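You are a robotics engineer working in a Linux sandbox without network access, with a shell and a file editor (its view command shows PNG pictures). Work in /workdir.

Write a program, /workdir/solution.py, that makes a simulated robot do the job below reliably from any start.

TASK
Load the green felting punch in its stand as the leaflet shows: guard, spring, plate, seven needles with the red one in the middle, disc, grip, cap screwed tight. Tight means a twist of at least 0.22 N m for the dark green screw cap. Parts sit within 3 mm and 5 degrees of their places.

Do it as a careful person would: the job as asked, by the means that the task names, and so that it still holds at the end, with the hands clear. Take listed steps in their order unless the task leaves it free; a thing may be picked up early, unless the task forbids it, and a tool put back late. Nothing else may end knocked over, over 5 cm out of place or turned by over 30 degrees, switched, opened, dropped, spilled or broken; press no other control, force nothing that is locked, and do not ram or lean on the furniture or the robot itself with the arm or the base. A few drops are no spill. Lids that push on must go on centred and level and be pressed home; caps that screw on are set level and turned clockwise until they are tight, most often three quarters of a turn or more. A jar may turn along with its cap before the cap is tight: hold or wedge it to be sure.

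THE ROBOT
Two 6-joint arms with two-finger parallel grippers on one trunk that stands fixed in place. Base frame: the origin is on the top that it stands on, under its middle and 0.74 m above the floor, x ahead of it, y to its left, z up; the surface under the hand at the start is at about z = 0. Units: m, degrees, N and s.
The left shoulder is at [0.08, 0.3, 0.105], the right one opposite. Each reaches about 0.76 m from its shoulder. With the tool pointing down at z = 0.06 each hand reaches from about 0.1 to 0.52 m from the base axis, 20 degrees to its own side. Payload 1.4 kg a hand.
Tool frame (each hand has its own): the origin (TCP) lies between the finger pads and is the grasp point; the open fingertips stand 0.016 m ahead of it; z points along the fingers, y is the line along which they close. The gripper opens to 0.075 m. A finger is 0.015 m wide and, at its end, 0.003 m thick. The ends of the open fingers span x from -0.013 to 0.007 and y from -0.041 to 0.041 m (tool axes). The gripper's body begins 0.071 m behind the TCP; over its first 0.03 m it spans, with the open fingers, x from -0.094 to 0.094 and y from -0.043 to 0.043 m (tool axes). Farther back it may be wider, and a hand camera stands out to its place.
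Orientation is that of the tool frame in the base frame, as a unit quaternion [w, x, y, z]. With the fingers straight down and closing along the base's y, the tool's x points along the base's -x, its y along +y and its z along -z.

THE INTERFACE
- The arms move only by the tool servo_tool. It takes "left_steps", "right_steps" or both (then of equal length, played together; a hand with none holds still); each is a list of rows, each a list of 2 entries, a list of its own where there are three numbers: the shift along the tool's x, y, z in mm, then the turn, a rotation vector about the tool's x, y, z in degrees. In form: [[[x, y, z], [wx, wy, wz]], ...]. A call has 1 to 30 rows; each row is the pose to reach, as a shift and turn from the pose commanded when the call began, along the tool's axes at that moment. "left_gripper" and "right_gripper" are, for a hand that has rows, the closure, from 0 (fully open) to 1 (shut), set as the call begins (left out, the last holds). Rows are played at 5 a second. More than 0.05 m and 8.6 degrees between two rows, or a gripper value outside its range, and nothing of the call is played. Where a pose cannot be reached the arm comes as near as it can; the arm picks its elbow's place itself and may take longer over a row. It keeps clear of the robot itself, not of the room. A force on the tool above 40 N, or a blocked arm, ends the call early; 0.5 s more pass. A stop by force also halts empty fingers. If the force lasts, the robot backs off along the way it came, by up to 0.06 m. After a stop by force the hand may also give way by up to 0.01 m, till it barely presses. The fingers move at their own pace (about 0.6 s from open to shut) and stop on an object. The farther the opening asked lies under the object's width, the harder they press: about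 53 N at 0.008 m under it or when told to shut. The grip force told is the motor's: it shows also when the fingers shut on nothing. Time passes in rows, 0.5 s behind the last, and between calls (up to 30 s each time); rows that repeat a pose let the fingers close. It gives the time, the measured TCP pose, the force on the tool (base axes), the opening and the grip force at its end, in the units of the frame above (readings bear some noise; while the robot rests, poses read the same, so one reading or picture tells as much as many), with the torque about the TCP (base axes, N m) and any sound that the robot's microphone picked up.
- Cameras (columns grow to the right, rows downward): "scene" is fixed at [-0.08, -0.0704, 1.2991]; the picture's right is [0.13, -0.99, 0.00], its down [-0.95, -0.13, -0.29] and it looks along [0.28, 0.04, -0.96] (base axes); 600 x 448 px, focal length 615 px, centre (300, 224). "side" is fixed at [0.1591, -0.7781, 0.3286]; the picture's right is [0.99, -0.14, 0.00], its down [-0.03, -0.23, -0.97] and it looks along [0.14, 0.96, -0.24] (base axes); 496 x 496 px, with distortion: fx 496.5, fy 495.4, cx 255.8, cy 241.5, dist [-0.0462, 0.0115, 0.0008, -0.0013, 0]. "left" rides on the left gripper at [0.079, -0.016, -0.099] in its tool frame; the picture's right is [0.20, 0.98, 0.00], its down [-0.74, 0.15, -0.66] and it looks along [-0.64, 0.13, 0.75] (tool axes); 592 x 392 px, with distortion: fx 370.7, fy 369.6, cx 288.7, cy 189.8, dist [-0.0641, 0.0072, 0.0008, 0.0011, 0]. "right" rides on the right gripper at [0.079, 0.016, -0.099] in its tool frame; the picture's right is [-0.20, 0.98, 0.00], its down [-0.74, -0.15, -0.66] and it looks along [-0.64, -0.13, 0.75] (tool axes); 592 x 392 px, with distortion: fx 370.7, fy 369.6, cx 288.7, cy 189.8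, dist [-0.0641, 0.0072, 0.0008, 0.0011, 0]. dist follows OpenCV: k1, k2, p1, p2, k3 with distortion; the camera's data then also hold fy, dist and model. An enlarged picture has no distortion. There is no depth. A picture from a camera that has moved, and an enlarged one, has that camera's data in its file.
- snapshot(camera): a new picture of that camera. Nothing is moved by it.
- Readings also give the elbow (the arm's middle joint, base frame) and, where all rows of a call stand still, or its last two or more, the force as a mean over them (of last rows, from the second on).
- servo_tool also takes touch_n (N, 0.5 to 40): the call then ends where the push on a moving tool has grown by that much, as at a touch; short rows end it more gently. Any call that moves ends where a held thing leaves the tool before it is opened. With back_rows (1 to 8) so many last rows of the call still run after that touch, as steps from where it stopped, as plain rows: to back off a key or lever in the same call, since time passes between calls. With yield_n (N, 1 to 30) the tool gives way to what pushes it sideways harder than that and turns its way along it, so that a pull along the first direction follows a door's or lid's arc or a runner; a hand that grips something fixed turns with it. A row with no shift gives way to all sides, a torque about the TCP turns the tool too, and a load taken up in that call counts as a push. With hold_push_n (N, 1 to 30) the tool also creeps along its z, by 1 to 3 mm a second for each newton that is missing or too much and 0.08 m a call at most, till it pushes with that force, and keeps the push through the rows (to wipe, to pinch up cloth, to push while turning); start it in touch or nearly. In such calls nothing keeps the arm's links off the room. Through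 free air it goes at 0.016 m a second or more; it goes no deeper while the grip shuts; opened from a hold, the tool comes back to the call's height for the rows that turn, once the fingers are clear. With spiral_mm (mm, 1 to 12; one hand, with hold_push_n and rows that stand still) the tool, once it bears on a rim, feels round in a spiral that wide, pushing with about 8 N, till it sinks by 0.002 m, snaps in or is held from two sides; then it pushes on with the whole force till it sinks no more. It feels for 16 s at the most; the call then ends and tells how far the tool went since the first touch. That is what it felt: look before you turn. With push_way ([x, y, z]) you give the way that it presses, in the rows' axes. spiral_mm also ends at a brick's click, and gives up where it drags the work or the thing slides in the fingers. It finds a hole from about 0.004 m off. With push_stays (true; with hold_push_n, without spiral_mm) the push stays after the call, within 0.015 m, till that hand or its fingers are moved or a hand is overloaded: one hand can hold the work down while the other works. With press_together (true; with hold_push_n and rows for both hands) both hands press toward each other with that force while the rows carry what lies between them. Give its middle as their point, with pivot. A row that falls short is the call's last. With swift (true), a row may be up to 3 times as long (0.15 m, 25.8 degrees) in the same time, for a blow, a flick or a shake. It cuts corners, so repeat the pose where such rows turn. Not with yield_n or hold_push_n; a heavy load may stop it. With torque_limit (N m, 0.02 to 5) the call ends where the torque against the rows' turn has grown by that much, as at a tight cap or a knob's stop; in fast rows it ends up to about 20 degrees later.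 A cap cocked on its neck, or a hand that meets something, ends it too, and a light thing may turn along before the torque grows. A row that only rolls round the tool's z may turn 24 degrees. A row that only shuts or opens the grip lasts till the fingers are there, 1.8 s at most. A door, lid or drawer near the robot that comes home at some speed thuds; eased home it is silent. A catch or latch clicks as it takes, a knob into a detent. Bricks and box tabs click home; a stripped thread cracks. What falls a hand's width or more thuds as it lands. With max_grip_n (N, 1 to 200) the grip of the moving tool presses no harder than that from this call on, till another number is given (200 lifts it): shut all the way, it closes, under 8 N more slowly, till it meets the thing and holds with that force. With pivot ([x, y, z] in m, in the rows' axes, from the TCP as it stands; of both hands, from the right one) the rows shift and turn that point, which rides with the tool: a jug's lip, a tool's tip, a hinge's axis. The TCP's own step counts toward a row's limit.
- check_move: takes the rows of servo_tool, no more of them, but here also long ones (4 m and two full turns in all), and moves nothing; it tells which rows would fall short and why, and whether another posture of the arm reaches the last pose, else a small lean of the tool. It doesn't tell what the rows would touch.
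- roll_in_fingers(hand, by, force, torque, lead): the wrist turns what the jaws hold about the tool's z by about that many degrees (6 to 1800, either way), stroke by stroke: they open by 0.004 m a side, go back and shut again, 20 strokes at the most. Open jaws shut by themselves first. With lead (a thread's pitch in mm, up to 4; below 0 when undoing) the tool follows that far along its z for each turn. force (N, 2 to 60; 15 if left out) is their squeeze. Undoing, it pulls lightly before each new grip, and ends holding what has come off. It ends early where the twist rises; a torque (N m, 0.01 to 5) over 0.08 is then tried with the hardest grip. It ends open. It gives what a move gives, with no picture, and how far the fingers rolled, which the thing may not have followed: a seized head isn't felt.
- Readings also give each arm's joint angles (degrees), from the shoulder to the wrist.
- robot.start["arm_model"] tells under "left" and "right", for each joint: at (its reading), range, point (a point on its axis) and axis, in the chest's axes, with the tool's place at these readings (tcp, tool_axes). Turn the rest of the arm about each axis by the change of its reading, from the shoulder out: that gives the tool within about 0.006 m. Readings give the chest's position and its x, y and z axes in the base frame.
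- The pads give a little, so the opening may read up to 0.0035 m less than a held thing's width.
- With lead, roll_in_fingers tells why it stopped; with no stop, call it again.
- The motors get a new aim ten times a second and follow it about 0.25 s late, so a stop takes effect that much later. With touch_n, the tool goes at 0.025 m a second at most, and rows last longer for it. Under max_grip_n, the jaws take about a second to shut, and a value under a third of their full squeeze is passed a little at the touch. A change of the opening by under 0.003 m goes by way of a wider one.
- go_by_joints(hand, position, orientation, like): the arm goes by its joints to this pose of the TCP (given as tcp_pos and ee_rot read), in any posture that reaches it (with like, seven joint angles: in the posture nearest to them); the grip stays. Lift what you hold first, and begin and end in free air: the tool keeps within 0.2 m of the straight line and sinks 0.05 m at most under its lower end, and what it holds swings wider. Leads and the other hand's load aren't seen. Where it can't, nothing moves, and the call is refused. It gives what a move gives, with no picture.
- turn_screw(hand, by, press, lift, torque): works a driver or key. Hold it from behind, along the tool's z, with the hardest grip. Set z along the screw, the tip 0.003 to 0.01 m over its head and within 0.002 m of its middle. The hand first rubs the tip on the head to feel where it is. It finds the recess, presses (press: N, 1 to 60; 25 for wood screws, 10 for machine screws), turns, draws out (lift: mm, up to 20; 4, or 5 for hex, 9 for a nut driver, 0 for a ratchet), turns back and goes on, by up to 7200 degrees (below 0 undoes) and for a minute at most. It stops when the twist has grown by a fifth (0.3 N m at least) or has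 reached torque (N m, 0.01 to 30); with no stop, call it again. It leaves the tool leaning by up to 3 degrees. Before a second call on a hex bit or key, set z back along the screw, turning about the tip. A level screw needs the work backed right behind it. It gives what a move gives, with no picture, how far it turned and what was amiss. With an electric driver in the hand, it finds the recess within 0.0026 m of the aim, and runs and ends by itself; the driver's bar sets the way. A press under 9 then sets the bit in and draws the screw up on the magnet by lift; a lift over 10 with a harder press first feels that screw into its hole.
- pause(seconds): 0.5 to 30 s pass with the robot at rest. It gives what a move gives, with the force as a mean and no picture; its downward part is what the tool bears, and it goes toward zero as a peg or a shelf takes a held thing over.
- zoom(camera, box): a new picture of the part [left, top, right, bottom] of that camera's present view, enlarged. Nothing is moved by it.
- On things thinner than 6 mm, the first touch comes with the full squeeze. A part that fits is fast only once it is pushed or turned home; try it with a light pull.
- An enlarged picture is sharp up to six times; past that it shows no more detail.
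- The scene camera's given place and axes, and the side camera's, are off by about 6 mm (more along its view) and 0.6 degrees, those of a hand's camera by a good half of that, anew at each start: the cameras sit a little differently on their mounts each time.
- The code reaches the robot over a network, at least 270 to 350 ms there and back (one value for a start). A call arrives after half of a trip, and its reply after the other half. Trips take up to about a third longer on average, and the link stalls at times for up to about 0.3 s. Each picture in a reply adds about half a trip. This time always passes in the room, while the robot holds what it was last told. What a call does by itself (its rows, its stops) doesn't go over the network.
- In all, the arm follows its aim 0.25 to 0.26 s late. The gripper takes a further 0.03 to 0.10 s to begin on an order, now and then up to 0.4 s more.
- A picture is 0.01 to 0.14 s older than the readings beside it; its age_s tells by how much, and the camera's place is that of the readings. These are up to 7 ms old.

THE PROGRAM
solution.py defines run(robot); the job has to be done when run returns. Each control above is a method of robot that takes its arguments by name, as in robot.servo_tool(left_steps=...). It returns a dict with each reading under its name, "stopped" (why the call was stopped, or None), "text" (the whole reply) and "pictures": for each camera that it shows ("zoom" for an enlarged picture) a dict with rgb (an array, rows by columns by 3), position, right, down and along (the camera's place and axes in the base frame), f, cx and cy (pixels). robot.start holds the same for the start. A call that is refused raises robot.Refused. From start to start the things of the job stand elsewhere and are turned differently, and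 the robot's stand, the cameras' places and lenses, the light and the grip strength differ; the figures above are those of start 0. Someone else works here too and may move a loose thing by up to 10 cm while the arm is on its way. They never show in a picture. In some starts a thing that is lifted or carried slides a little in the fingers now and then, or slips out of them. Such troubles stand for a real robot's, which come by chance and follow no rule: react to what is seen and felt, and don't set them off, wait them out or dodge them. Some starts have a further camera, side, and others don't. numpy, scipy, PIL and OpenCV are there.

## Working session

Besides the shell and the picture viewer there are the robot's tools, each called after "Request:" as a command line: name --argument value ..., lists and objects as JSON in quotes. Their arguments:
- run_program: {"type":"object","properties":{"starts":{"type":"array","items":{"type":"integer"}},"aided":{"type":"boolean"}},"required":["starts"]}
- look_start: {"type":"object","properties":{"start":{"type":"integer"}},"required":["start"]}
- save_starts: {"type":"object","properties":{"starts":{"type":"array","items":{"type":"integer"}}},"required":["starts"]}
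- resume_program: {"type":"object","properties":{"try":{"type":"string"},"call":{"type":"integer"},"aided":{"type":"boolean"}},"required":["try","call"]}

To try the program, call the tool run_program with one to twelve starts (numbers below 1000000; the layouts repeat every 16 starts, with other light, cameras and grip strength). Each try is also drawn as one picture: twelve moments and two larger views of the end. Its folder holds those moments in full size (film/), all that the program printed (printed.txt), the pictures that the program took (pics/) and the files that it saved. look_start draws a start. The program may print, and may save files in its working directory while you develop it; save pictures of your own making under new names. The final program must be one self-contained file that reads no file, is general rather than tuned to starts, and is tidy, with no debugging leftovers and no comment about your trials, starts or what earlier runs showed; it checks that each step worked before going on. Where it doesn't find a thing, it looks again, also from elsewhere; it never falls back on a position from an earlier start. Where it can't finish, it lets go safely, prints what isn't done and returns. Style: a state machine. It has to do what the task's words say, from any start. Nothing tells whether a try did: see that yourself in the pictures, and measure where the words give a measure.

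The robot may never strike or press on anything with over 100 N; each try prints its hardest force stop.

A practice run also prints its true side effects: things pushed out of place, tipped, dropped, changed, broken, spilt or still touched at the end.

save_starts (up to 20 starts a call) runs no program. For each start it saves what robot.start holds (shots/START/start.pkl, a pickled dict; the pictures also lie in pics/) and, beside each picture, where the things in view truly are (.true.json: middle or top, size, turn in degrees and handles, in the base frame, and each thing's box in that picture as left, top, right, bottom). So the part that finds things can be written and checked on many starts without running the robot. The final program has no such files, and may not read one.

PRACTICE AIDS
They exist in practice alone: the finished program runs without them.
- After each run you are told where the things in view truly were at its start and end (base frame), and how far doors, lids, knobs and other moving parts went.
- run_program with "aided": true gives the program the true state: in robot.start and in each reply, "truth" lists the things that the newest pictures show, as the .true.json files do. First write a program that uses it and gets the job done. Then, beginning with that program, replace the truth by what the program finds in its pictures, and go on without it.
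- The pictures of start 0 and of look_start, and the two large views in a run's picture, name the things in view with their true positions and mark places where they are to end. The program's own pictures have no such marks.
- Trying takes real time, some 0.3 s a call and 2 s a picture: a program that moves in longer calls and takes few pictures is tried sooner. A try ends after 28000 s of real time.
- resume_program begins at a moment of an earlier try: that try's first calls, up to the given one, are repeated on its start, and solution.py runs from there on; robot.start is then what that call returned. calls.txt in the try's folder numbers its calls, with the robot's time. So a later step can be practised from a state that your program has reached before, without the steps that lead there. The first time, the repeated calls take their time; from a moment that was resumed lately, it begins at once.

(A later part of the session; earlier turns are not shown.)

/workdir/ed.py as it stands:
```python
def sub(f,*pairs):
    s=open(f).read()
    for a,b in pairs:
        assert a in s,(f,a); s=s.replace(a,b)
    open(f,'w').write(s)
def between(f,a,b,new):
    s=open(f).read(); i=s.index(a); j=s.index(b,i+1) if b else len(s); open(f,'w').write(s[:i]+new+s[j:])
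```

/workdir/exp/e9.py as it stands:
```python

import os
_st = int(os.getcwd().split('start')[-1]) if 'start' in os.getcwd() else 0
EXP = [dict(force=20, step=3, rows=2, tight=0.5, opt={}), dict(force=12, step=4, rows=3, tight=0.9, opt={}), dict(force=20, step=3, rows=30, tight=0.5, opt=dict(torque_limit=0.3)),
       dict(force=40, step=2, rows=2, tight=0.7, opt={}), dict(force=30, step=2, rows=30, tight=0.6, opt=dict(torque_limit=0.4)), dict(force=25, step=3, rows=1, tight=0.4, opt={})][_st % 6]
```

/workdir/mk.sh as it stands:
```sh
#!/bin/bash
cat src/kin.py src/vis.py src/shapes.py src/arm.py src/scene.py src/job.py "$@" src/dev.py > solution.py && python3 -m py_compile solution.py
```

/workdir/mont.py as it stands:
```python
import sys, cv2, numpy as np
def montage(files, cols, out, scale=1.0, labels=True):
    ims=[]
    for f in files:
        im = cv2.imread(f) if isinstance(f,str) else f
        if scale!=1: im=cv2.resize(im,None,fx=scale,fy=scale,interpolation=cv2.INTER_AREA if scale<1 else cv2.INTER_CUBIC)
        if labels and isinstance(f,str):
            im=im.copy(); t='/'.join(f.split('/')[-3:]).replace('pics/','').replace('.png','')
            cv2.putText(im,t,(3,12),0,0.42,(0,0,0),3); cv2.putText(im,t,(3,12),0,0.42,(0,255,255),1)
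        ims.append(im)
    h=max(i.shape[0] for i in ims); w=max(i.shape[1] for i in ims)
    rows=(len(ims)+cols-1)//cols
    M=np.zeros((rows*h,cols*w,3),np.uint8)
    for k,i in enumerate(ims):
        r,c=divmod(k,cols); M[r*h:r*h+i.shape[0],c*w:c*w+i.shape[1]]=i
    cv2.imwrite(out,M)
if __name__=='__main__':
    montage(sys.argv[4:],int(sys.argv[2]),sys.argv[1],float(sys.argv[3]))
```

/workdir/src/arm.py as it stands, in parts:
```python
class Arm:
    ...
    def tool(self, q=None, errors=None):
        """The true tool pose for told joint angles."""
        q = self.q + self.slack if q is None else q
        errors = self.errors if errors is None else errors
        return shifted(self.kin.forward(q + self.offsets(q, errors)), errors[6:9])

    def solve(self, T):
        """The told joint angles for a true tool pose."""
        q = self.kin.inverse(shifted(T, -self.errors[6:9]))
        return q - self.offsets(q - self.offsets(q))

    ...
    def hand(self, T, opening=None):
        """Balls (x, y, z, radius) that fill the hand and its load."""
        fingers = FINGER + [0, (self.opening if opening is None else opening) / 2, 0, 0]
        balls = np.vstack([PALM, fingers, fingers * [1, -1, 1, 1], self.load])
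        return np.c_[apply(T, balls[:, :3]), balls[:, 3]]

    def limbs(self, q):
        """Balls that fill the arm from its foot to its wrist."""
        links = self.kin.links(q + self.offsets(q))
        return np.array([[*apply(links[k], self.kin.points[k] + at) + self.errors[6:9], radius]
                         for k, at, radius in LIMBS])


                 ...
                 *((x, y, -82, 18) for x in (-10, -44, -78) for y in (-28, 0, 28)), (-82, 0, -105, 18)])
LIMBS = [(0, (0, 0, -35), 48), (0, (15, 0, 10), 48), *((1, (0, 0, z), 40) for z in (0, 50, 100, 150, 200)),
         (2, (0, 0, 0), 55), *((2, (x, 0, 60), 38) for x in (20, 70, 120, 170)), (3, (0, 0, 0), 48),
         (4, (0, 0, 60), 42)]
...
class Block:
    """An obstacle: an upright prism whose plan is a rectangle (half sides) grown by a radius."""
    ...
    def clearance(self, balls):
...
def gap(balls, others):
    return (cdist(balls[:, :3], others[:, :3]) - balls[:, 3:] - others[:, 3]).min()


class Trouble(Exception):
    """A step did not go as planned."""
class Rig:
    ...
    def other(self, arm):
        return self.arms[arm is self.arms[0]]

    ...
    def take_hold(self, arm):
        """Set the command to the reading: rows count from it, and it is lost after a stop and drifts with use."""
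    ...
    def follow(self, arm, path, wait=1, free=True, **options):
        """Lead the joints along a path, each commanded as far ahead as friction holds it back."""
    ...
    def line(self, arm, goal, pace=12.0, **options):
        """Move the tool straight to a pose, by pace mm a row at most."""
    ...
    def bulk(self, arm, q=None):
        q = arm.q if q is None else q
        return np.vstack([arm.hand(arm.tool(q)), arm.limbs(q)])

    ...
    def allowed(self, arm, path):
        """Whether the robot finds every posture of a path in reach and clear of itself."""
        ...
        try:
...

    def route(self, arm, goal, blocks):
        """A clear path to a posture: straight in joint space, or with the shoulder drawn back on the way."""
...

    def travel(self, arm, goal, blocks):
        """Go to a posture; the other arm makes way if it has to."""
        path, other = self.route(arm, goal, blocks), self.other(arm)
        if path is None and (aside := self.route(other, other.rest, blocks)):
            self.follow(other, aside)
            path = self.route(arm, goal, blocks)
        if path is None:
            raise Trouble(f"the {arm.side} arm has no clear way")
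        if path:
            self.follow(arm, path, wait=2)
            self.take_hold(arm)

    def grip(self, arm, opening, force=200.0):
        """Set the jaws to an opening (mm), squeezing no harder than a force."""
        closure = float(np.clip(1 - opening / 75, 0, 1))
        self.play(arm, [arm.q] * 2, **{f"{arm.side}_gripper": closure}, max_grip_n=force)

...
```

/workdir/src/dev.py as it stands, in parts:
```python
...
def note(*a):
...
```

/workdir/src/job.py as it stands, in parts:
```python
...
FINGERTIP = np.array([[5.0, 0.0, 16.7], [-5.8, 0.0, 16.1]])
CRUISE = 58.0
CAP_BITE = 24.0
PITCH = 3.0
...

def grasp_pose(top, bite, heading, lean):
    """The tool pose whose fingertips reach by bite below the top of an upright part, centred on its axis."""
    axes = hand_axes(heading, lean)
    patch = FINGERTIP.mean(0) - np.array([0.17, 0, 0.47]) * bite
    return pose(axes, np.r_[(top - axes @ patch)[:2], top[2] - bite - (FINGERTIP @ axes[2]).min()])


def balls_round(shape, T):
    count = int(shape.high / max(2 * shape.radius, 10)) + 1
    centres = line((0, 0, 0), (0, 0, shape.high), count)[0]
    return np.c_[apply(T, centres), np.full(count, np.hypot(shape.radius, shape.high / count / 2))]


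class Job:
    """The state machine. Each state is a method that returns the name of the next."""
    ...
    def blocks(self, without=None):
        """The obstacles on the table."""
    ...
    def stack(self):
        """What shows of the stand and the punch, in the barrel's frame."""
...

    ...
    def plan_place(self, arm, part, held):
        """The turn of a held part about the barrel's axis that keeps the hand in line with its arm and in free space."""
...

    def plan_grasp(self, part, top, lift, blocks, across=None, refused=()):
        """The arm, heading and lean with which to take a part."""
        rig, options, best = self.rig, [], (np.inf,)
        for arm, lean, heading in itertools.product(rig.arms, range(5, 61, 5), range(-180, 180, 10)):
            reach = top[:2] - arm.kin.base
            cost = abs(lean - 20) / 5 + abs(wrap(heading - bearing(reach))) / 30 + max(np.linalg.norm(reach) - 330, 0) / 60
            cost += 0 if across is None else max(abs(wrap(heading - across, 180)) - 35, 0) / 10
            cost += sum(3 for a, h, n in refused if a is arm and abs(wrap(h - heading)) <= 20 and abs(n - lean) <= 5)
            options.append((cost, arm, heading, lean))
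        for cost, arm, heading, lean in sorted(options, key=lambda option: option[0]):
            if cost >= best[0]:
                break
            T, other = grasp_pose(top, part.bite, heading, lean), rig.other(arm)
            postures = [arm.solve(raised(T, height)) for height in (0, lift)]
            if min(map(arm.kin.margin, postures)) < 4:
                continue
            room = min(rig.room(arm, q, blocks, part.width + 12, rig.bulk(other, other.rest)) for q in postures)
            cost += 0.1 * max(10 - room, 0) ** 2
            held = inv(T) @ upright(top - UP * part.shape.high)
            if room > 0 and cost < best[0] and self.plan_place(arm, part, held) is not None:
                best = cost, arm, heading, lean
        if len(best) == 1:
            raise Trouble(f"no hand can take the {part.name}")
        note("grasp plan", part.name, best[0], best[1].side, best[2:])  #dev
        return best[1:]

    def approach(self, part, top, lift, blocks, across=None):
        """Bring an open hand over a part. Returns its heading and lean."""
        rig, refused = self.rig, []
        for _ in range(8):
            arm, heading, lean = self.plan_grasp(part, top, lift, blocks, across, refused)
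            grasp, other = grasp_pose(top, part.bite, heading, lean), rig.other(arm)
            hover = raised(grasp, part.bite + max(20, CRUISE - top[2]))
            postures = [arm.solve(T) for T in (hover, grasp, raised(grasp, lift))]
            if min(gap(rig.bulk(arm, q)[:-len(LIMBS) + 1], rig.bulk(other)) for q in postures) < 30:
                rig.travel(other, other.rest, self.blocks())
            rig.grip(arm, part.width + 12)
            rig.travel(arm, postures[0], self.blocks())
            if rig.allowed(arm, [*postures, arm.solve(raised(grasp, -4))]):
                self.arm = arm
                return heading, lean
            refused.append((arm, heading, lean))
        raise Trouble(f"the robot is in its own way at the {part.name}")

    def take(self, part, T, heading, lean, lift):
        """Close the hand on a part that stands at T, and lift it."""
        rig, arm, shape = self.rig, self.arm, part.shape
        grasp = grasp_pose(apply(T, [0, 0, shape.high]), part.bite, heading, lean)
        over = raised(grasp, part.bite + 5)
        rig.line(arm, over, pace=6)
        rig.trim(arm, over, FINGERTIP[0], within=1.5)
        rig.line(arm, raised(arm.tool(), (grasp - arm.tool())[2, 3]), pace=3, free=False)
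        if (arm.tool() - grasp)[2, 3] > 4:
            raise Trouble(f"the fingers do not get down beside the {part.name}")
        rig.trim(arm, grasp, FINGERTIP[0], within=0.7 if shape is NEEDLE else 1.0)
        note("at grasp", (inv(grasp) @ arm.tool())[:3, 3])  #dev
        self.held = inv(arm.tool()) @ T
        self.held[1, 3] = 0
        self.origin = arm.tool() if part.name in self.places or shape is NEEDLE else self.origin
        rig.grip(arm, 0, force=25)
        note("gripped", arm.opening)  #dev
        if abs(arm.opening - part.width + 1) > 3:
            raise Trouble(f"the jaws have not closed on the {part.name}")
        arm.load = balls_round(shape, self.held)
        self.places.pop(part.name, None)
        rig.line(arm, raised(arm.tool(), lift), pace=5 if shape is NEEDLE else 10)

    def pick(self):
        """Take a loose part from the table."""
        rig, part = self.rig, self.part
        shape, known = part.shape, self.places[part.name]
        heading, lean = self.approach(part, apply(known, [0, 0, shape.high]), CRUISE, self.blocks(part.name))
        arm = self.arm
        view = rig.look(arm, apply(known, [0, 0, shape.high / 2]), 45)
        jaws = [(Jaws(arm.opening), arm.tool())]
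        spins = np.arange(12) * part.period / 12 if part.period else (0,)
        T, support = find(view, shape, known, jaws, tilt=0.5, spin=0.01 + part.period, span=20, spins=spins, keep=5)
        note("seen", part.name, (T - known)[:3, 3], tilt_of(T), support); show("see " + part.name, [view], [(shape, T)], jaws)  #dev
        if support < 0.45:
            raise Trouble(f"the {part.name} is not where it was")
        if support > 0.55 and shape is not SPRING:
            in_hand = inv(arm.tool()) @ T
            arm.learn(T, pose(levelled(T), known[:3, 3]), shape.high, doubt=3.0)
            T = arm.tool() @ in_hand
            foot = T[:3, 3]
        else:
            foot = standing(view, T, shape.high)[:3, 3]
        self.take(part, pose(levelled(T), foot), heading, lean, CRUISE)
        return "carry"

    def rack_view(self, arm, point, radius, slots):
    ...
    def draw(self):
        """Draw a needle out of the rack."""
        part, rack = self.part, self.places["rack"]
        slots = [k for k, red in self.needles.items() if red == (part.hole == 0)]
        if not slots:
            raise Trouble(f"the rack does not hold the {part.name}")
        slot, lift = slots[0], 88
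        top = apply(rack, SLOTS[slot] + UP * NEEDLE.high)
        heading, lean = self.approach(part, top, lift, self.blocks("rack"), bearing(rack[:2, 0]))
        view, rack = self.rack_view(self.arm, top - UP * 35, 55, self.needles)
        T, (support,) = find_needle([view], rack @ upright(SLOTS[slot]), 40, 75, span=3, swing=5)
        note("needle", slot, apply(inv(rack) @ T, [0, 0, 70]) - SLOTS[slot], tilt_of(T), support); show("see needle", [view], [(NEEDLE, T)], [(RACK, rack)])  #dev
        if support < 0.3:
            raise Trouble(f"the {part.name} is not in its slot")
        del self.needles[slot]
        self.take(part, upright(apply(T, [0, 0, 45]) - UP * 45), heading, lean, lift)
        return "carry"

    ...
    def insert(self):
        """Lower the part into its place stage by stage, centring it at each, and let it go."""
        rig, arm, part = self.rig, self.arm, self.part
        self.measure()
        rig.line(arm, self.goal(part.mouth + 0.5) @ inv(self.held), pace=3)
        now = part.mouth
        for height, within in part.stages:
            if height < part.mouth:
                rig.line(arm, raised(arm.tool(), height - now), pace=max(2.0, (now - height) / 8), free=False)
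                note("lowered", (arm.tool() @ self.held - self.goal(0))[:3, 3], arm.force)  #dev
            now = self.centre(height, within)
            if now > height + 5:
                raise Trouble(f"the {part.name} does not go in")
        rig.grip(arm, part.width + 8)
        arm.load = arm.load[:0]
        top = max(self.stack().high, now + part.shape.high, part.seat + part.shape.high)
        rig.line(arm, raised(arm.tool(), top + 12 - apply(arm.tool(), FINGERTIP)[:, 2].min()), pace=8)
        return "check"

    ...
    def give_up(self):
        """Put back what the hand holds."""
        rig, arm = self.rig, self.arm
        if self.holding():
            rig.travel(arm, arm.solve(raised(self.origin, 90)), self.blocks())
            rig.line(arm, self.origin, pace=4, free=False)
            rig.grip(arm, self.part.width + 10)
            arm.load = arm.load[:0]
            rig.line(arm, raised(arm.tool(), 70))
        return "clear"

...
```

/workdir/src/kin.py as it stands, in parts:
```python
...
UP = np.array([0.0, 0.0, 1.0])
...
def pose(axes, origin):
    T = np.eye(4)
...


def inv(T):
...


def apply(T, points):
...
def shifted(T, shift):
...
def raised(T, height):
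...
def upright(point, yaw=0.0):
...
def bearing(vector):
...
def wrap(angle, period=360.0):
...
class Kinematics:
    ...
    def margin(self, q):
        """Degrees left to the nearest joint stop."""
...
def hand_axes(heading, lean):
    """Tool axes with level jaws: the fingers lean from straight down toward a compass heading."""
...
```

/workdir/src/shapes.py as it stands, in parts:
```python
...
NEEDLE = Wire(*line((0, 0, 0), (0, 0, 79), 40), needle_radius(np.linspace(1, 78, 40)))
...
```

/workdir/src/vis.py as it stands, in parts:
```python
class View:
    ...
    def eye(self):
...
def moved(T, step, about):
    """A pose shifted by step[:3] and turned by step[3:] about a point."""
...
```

View /workdir/v/a.png

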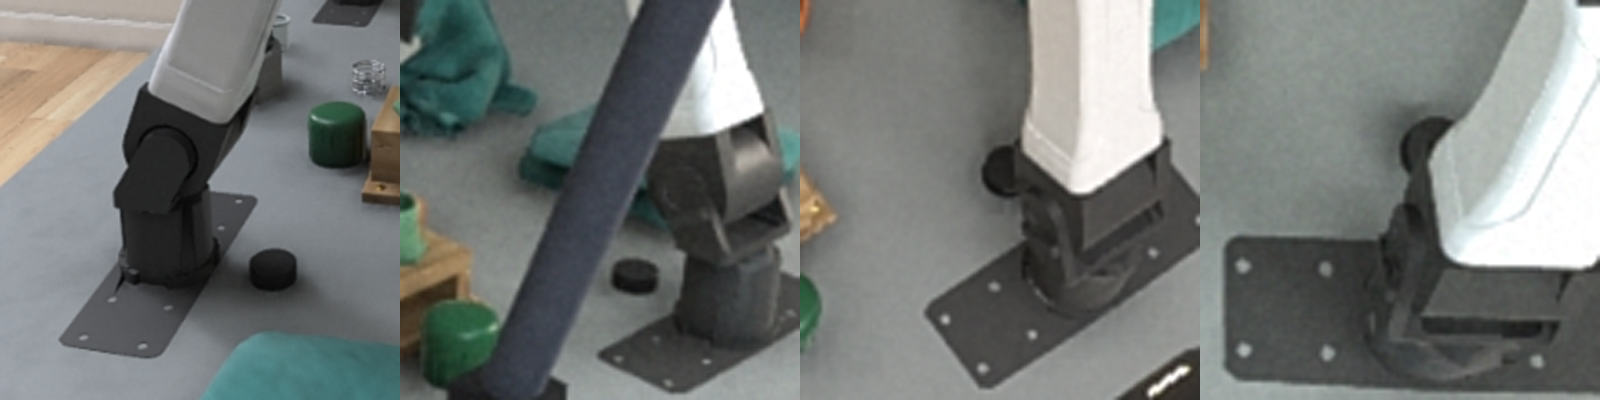

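```bash
cd /workdir && cat > s8.py <<'E'
from lib import *
for k in range(16):
    T={t['name']:t for j in (k,k+16) for f in glob.glob(f'shots/{j}/pics/*.true.json') for t in json.load(open(f))['things']}
    if k in (0,1,6,10,12,14): print(k,[(t['centre'],t['size'],t['yaw']) for n,t in T.items() if 'shirt' in n])
class R: start=pickle.load(open('shots/10/start.pkl','rb'))
job=Job(R); d=pickle.load(open('/tmp/fake7/state/389.pkl','rb')); job.__dict__.update(d['job']); rig=job.rig; part=job.part
top=apply(job.places['disc'],UP*14); B=job.blocks('disc')+[Block(np.eye(4),(2000,2000),0,-4)]
for arm,roll in itertools.product(rig.arms,(-12,0,12)):
    res=[]; o=rig.other(arm); ob=rig.bulk(o,o.rest)
    for lean in range(-40,46,5):
        for h in range(-180,180,10):
            T=moved(grasp_pose(top,8,h,lean),np.r_[0,0,0,np.radians(roll)*np.cos(np.radians([h,h-90,90]))],top-UP*8); P=[arm.solve(raised(T,z)) for z in (0,30)]
            m=min(map(arm.kin.margin,P))
            if m<4: continue
            H=[arm.hand(arm.tool(q),45) for q in P]
            r=(min(gap(x,arm.limbs(q)[:8]) for x,q in zip(H,P))-8,min(gap(x,ob) for x in H)-15,min(b.clearance(x) for x in H for b in B[:-1]),m,B[-1].clearance(H[0][:15]))
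            if r[-1]>8: res.append((min(r[:3]),h,lean,np.array(r),P[0]))
    for r in sorted(res,key=lambda r:-r[0])[:4 if arm.side=='right' and roll else 1]: print(arm.side,roll,r[1:])
E
python3 s8.py
```

```text
Traceback (most recent call last):
  File "/workdir/s8.py", line 4, in <module>
    if k in (0,1,6,10,12,14): print(k,[(t['centre'],t['size'],t['yaw']) for n,t in T.items() if 'shirt' in n])
                                                    ~^^^^^^^^
KeyError: 'size'
```

```bash
cd /workdir && sed -i "s/(t\['centre'\],t\['size'\],t\['yaw'\])/[v for k,v in t.items() if k not in('name','box','tilt')]/" s8.py && python3 s8.py
```

```text
0 [[[0.299, -0.419, 0.01], [0.18, 0.199, 0.02], -91.0, [-0.002, 0.022]], [[0.549, -0.417, 0.033], [[0.461, -0.474, 0.008], [0.617, -0.496, 0.012], [0.653, -0.376, 0.003], [0.481, -0.338, 0.01]], 0.112, [[0.451, -0.443, 0.002], [0.542, -0.455, 0.002], [0.622, -0.484, 0.003], [0.508, -0.348, 0.003]], 0.22, [0.651, -0.383, 0.009]]]
1 [[[0.299, -0.319, 0.01], [0.18, 0.199, 0.02], -91.0, [-0.002, 0.022]], [[0.549, -0.317, 0.033], [[0.461, -0.374, 0.008], [0.617, -0.396, 0.012], [0.653, -0.276, 0.003], [0.481, -0.238, 0.01]], 0.112, [[0.451, -0.343, 0.002], [0.542, -0.355, 0.002], [0.622, -0.384, 0.003], [0.508, -0.248, 0.003]], 0.22, [0.651, -0.283, 0.009]]]
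6 [[[0.499, -0.367, 0.033], [[0.411, -0.424, 0.008], [0.567, -0.446, 0.012], [0.603, -0.326, 0.003], [0.431, -0.288, 0.01]], 0.112, [[0.401, -0.393, 0.002], [0.492, -0.405, 0.002], [0.572, -0.434, 0.003], [0.458, -0.298, 0.003]], 0.22, [0.601, -0.333, 0.009]], [[0.249, -0.369, 0.01], [0.18, 0.199, 0.02], -91.0, [-0.002, 0.022]]]
10 [[[0.499, -0.467, 0.033], [[0.411, -0.524, 0.008], [0.567, -0.546, 0.012], [0.603, -0.426, 0.003], [0.431, -0.388, 0.01]], 0.112, [[0.401, -0.493, 0.002], [0.492, -0.505, 0.002], [0.572, -0.534, 0.003], [0.458, -0.398, 0.003]], 0.22, [0.601, -0.433, 0.009]], [[0.249, -0.469, 0.01], [0.18, 0.199, 0.02], -91.0, [-0.002, 0.022]]]
12 [[[0.299, -0.419, 0.01], [0.18, 0.199, 0.02], -91.0, [-0.002, 0.022]], [[0.549, -0.417, 0.033], [[0.461, -0.474, 0.008], [0.617, -0.496, 0.012], [0.653, -0.376, 0.003], [0.481, -0.338, 0.01]], 0.112, [[0.451, -0.443, 0.002], [0.542, -0.455, 0.002], [0.622, -0.484, 0.003], [0.508, -0.348, 0.003]], 0.22, [0.651, -0.383, 0.009]]]
14 [[[0.299, -0.419, 0.01], [0.18, 0.199, 0.02], -91.0, [-0.002, 0.022]], [[0.549, -0.417, 0.033], [[0.461, -0.474, 0.008], [0.617, -0.496, 0.012], [0.653, -0.376, 0.003], [0.481, -0.338, 0.01]], 0.112, [[0.451, -0.443, 0.002], [0.542, -0.455, 0.002], [0.622, -0.484, 0.003], [0.508, -0.348, 0.003]], 0.22, [0.651, -0.383, 0.009]]]
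left -12 (40, -40, array([206.84, -18.34,   1.01,   4.08,  14.29]), array([ 70.29,  57.59,  60.32,  35.68,  56.79, 113.92]))
left 0 (-120, 45, array([205.91, -20.9 , -26.17,  14.05,   9.49]), array([ 76.33,  56.33,  52.29,  35.5 ,  60.77, -34.02]))
left 12 (-140, 45, array([202.91, -12.39,  -3.  ,  14.23,   8.84]), array([ 75.82,  56.41,  52.4 ,  38.71,  55.07, -58.7 ]))
right -12 (-40, -35, array([ -4.03, 492.27,  88.76,  10.75,  24.27]), array([-19.51,  11.69, 135.54,  69.45,  87.63,  23.51]))
right -12 (-40, -40, array([ -4.06, 502.21,  88.4 ,   9.54,  14.29]), array([-21.05,  16.91, 133.51,  70.94,  86.67,  22.07]))
right -12 (-40, -30, array([ -5.27, 482.93,  88.52,  11.88,  33.97]), array([-17.77,   6.42, 137.57,  68.1 ,  88.71,  25.08]))
right -12 (-40, -15, array([ -5.76, 459.59,  86.79,  14.59,  60.59]), array([-11.02,  -9.6 , 143.51,  65.  ,  92.88,  31.05]))
right 0 (70, -35, array([-13.07, 403.41, -11.3 ,  13.82,  30.95]), array([ 45.23,   2.9 , 144.1 ,  65.45, 103.9 , -20.7 ]))
right 12 (30, -40, array([ -4.94, 470.96,  25.88,   9.37,  14.29]), array([ 12.93,  17.32, 132.94,  71.17,  92.09, -20.66]))
right 12 (40, -35, array([ -5.08, 455.49,  21.19,  10.86,  24.27]), array([ 17.97,  11.31, 136.01,  69.3 ,  93.29, -24.74]))
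right 12 (40, -40, array([ -5.08, 452.27,  15.76,   9.71,  14.29]), array([ 19.58,  16.53, 134.04,  70.72,  94.3 , -23.18]))
right 12 (40, -30, array([ -5.09, 459.19,  25.1 ,  11.93,  33.97]), array([ 16.15,   6.05, 137.98,  68.01,  92.15, -26.46]))
```

```bash
cd /workdir && python3 - <<'E'
from ed import *
sub('src/arm.py',("[(0, (0, 0, -35), 48), (0, (15, 0, 10), 48), ","[(0, (0, 0, -40), 39), (0, (10, 0, 15), 44), "))
between('src/job.py','def grasp_pose','def balls_round','''def grasp_pose(top, bite, heading, lean, roll=0):
    """The tool pose whose fingertips reach by bite below the top of an upright part, centred on its axis."""
    axes = hand_axes(heading, lean)
    patch = FINGERTIP.mean(0) - np.array([0.17, 0, 0.47]) * bite
    T = pose(axes, np.r_[(top - axes @ patch)[:2], top[2] - bite - (FINGERTIP @ axes[2]).min()])
    return moved(T, np.r_[0, 0, 0, np.cross(axes[:, 1], UP) * np.radians(roll)], top - UP * bite) if roll else T


''')
between('src/job.py','    def plan_grasp','        over = raised(grasp','''    def plan_grasp(self, part, top, lift, blocks, across, refused):
        """The arm and the way (heading, lean, roll) to take a part: one that can also fit it, if there is any."""
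        rig, options, best = self.rig, [], (np.inf,)
        for arm, heading, slant in itertools.product(rig.arms, range(-180, 180, 10), SLANTS + AWKWARD_SLANTS):
            reach, (lean, roll) = top[:2] - arm.kin.base, slant
            cost = abs(lean - 20) / 5 if slant in SLANTS else np.inf if part.shape is NEEDLE else 30 + abs(roll) / 4
            cost += abs(wrap(heading - bearing(reach))) / 30 + max(np.linalg.norm(reach) - 330, 0) / 60
            cost += 0 if across is None else max(abs(wrap(heading - across, 180)) - 35, 0) / 10
            cost += sum(3 for a, (h, n, r) in refused
                        if a is arm and abs(wrap(h - heading)) <= 20 and abs(n - lean) <= 5 and r == roll)
            options.append((cost, arm, (heading, *slant)))
        for cost, arm, way in sorted(options, key=lambda option: option[0]):
            if cost >= best[0]:
                break
            T, other = grasp_pose(top, part.bite, *way), rig.other(arm)
            postures = [arm.solve(raised(T, height)) for height in (0, lift)]
            if min(map(arm.kin.margin, postures)) < 4:
                continue
            room = min(rig.room(arm, q, blocks, part.width + 12, rig.bulk(other, other.rest)) for q in postures)
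            cost += 0.1 * max(10 - room, 0) ** 2
            held = inv(T) @ upright(top - UP * part.shape.high)
            if room > 0 and cost < best[0] and (way[1:] not in SLANTS or self.plan_place(arm, part, held) is not None):
                best = cost, arm, way
        if len(best) == 1:
            raise Trouble(f"no hand can take the {part.name}")
        note("grasp plan", part.name, best[0], best[1].side, best[2])  #dev
        return best[1:]

    def approach(self, part, top, lift, blocks, across=None):
        """Bring an open hand over a part. Returns the way to take it."""
        rig, refused = self.rig, []
        for _ in range(8):
            arm, way = self.plan_grasp(part, top, lift, blocks, across, refused)
            grasp, other = grasp_pose(top, part.bite, *way), rig.other(arm)
            hover = raised(grasp, part.bite + max(20, CRUISE - top[2]))
            postures = [arm.solve(T) for T in (hover, grasp, raised(grasp, lift))]
            if min(gap(rig.bulk(arm, q)[:-len(LIMBS) + 1], rig.bulk(other)) for q in postures) < 30:
                rig.travel(other, other.rest, self.blocks())
            rig.grip(arm, part.width + 12)
            self.arm = arm
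            if rig.can_travel(arm, postures[0], self.blocks()):
                if rig.allowed(arm, [*postures, arm.solve(raised(grasp, -4))]):
                    return way
            refused.append((arm, way))
        raise Trouble(f"the robot is in its own way at the {part.name}")

    def take(self, part, T, way, lift):
        """Close the hand on a part that stands at T, and lift it."""
        rig, arm, shape = self.rig, self.arm, part.shape
        grasp = grasp_pose(apply(T, [0, 0, shape.high]), part.bite, *way)
''')
sub('src/job.py',("heading, lean = self.approach(","way = self.approach("),("""foot), heading, lean, CRUISE)
        return "carry"
""","""foot), way, CRUISE)
        return "carry" if way[1:] in SLANTS else "set_down"

    def set_down(self):
        \"\"\"Stand the held part on a free spot, from where it can be taken in a better way.\"\"\"
        rig, arm, part, blocks, options = self.rig, self.arm, self.part, self.blocks("table"), []
        axes = (self.origin @ self.held)[:3, :3]
        for x, y, turn in itertools.product(range(150, 331, 20), range(-260, 261, 20), range(-90, 91, 15)):
            if 180 < np.linalg.norm([x, y] - arm.kin.base) < 330:
                T = upright([x, y, 2], turn) @ pose(axes, [0, 0, 0]) @ inv(self.held)
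                space = min(block.clearance(np.array([[x, y, 0, part.shape.radius]])) for block in blocks)
                if space > 20 and arm.kin.margin(arm.solve(raised(T, CRUISE))) > 5:
                    room = rig.room(arm, arm.solve(T), blocks, part.width + 12)
                    options.append((min(room, space / 2, 20) - abs(turn) / 30, T, [x, y, 0]))
        if not options:
            raise Trouble(f"there is no free spot for the {part.name}")
        _, T, spot = max(options, key=lambda option: option[0])
        rig.travel(arm, arm.solve(raised(T, CRUISE)), self.blocks())
        rig.line(arm, T, pace=5, free=False)
        self.let_go(CRUISE + part.shape.high)
        self.places[part.name] = upright(spot)
        return "pick"

    def let_go(self, height):
        \"\"\"Open the jaws and lift the fingertips to a height.\"\"\"
        rig, arm = self.rig, self.arm
        rig.grip(arm, self.part.width + 8)
        arm.load = arm.load[:0]
        rig.line(arm, raised(arm.tool(), height - apply(arm.tool(), FINGERTIP)[:, 2].min()), pace=8)
"""),("- UP * 45), heading, lean, lift)","- UP * 45), way, lift)"),
("CRUISE = 58.0\n","SLANTS = [(lean, 0) for lean in range(5, 46, 5)]\nAWKWARD_SLANTS = list(itertools.product(range(-35, 0, 10), range(-12, 13, 6)))\nCRUISE = 58.0\n"),
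("""        rig.grip(arm, part.width + 8)
        arm.load = arm.load[:0]
        top = max(self.stack().high, now + part.shape.high, part.seat + part.shape.high)
        rig.line(arm, raised(arm.tool(), top + 12 - apply(arm.tool(), FINGERTIP)[:, 2].min()), pace=8)
""","""        self.let_go(max(self.stack().high, now + part.shape.high, part.seat + part.shape.high) + 12)
"""),("""            rig.grip(arm, self.part.width + 10)
            arm.load = arm.load[:0]
            rig.line(arm, raised(arm.tool(), 70))
""","""            self.let_go(CRUISE + self.part.shape.high)
"""))
between('src/arm.py','    def travel(','    def grip(','''    def can_travel(self, arm, goal, blocks):
        """Go to a posture if there is a way; the other arm makes room if it has to."""
        path, other = self.route(arm, goal, blocks), self.other(arm)
        if path is None and (aside := self.route(other, other.rest, blocks)):
            self.follow(other, aside)
            path = self.route(arm, goal, blocks)
        if path:
            self.follow(arm, path, wait=2)
            self.take_hold(arm)
        return path is not None

    def travel(self, arm, goal, blocks):
        if not self.can_travel(arm, goal, blocks):
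            raise Trouble(f"the {arm.side} arm has no clear way")

''')
sub('src/job.py',("rig.can_travel(","rig.try_travel(")); sub('src/arm.py',("can_travel(","try_travel("))
E
./mk.sh exp/e9.py && python3 fake.py 10 | cut -c1-100; grep -A12 "pick disc" /tmp/fake10/notes.txt | grep "STATE\|plan\|TROU"
```

```text
Not done: disc, grip, cap, tightening the cap
10 426 572 11 guard 1.18 L(-70,20,0) spring 0.16 L(-70,20,0) plate 2.49 L(-110,20,0) red n1.13 R(40,
[392] STATE pick disc t 541.7
[392] TROUBLE pick no hand can take the disc
[392] STATE recover disc t 541.7
[393] STATE survey disc t 544.0
[407] STATE calibrate disc t 555.6
[407] STATE choose disc t 555.6
[407] STATE pick disc t 555.6
[407] TROUBLE pick no hand can take the disc
[407] STATE recover disc t 555.6
[408] STATE survey disc t 560.9
[416] STATE calibrate disc t 560.9
[416] STATE choose disc t 560.9
[416] STATE pick disc t 560.9
[416] TROUBLE pick no hand can take the disc
[416] STATE recover disc t 560.9
[417] STATE survey disc t 566.2
[425] STATE calibrate disc t 566.2
[425] STATE choose disc t 566.2
[425] STATE pick disc t 566.2
[425] TROUBLE pick no hand can take the disc
[425] STATE recover disc t 566.2
[426] STATE give_up disc t 571.5
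[426] STATE clear disc t 571.5
```

```bash
cd /workdir && sed -i '2,4d; s/for z in (0,30)/for z in (0,LIFT)/; s/^for arm,roll in itertools.product(rig.arms,(-12,0,12)):/for LIFT,arm,roll in itertools.product((30,58),rig.arms[1:],(-12,12)):/; s/\[:4 if arm.*else 1\]/[:3]/' s8.py && python3 s8.py
```

```text
right -12 (-50, -40, array([  3.2 , 507.51,  92.06,   9.96,  14.29]), array([-27.74,  15.97, 134.81,  70.39,  84.49,  24.57]))
right -12 (-60, -40, array([  2.62, 512.95,  94.53,  10.5 ,  14.29]), array([-34.54,  14.73, 136.47,  69.69,  82.38,  27.  ]))
right -12 (-50, -35, array([  2.44, 496.45,  92.05,  11.03,  24.27]), array([-26.03,  10.75, 136.71,  69.06,  85.56,  26.3 ]))
right 12 (50, -40, array([  3.83, 443.16,   5.9 ,  10.19,  14.29]), array([ 26.32,  15.46, 135.5 ,  70.1 ,  96.45, -25.65]))
right 12 (50, -35, array([  3.27, 446.26,   9.18,  11.18,  24.27]), array([ 24.52,  10.23, 137.33,  68.85,  95.34, -27.52]))
right 12 (50, -30, array([  2.63, 450.01,  13.31,  12.09,  33.97]), array([ 22.49,   4.99, 139.14,  67.73,  94.08, -29.57]))
right -12 (-40, -10, array([ -3.68, 444.61,  84.81,   7.97,  68.41]), array([ -8.04, -14.91, 145.4 ,  64.38,  94.69,  33.62]))
right -12 (-50, -30, array([ -4.63, 478.08,  92.06,   4.71,  33.97]), array([-24.09,   5.5 , 138.59,  67.87,  86.76,  28.21]))
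right -12 (-40, -5, array([ -4.72, 439.37,  82.83,   8.49,  75.61]), array([ -4.56, -20.14, 147.21,  64.02,  96.79,  36.62]))
right 12 (40, -30, array([ -3.23, 465.84,  25.1 ,   4.67,  33.97]), array([ 16.15,   6.05, 137.98,  68.01,  92.15, -26.46]))
right 12 (40, -25, array([ -3.36, 469.16,  30.94,   5.57,  43.3 ]), array([ 14.08,   0.76, 139.92,  66.87,  90.87, -28.37]))
right 12 (40, -20, array([ -3.43, 472.93,  38.32,   6.4 ,  52.19]), array([ 11.73,  -4.54, 141.83,  65.9 ,  89.42, -30.51]))
```

```bash
cd /workdir && python3 - <<'E'
from ed import *
sub('src/job.py',("def balls_round",'''def drawn_up(T, height):
    """A tool pose lifted by a height in the plane of its jaws."""
    way = UP - T[:3, 1] * T[2, 1]
    return shifted(T, way / way[2] * height)


def balls_round'''),("arm.solve(raised(T, height)) for height in (0, lift)","arm.solve(drawn_up(T, height)) for height in (0, lift)"),
("raised(grasp,","drawn_up(grasp,"),("raised(arm.tool(), (grasp - arm.tool())[2, 3])","drawn_up(arm.tool(), (grasp - arm.tool())[2, 3])"),("raised(arm.tool(), lift)","drawn_up(arm.tool(), lift)"),
("raised(arm.tool(), height - apply(","drawn_up(arm.tool(), height - apply("))
E
./mk.sh exp/e9.py && python3 fake.py 10 | cut -c1-100; grep -A12 "pick disc" /tmp/fake10/notes.txt | grep "STATE\|plan\|TROU" | head
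```

```text
Not done: tightening the cap
10 784 1164 13 guard 1.18 L(-70,20,0) spring 0.16 L(-70,20,0) plate 2.49 L(-110,20,0) red n1.13 R(40
[392] STATE pick disc t 541.5
[392] grasp plan disc 37.74 right (-70, -35, -12)
[403] STATE set_down disc t 563.7
[409] STATE pick disc t 576.2
[409] grasp plan disc 1.31 right (-20, 20, 0)
[422] STATE carry disc t 599.7
[429] STATE insert disc t 612.6
```

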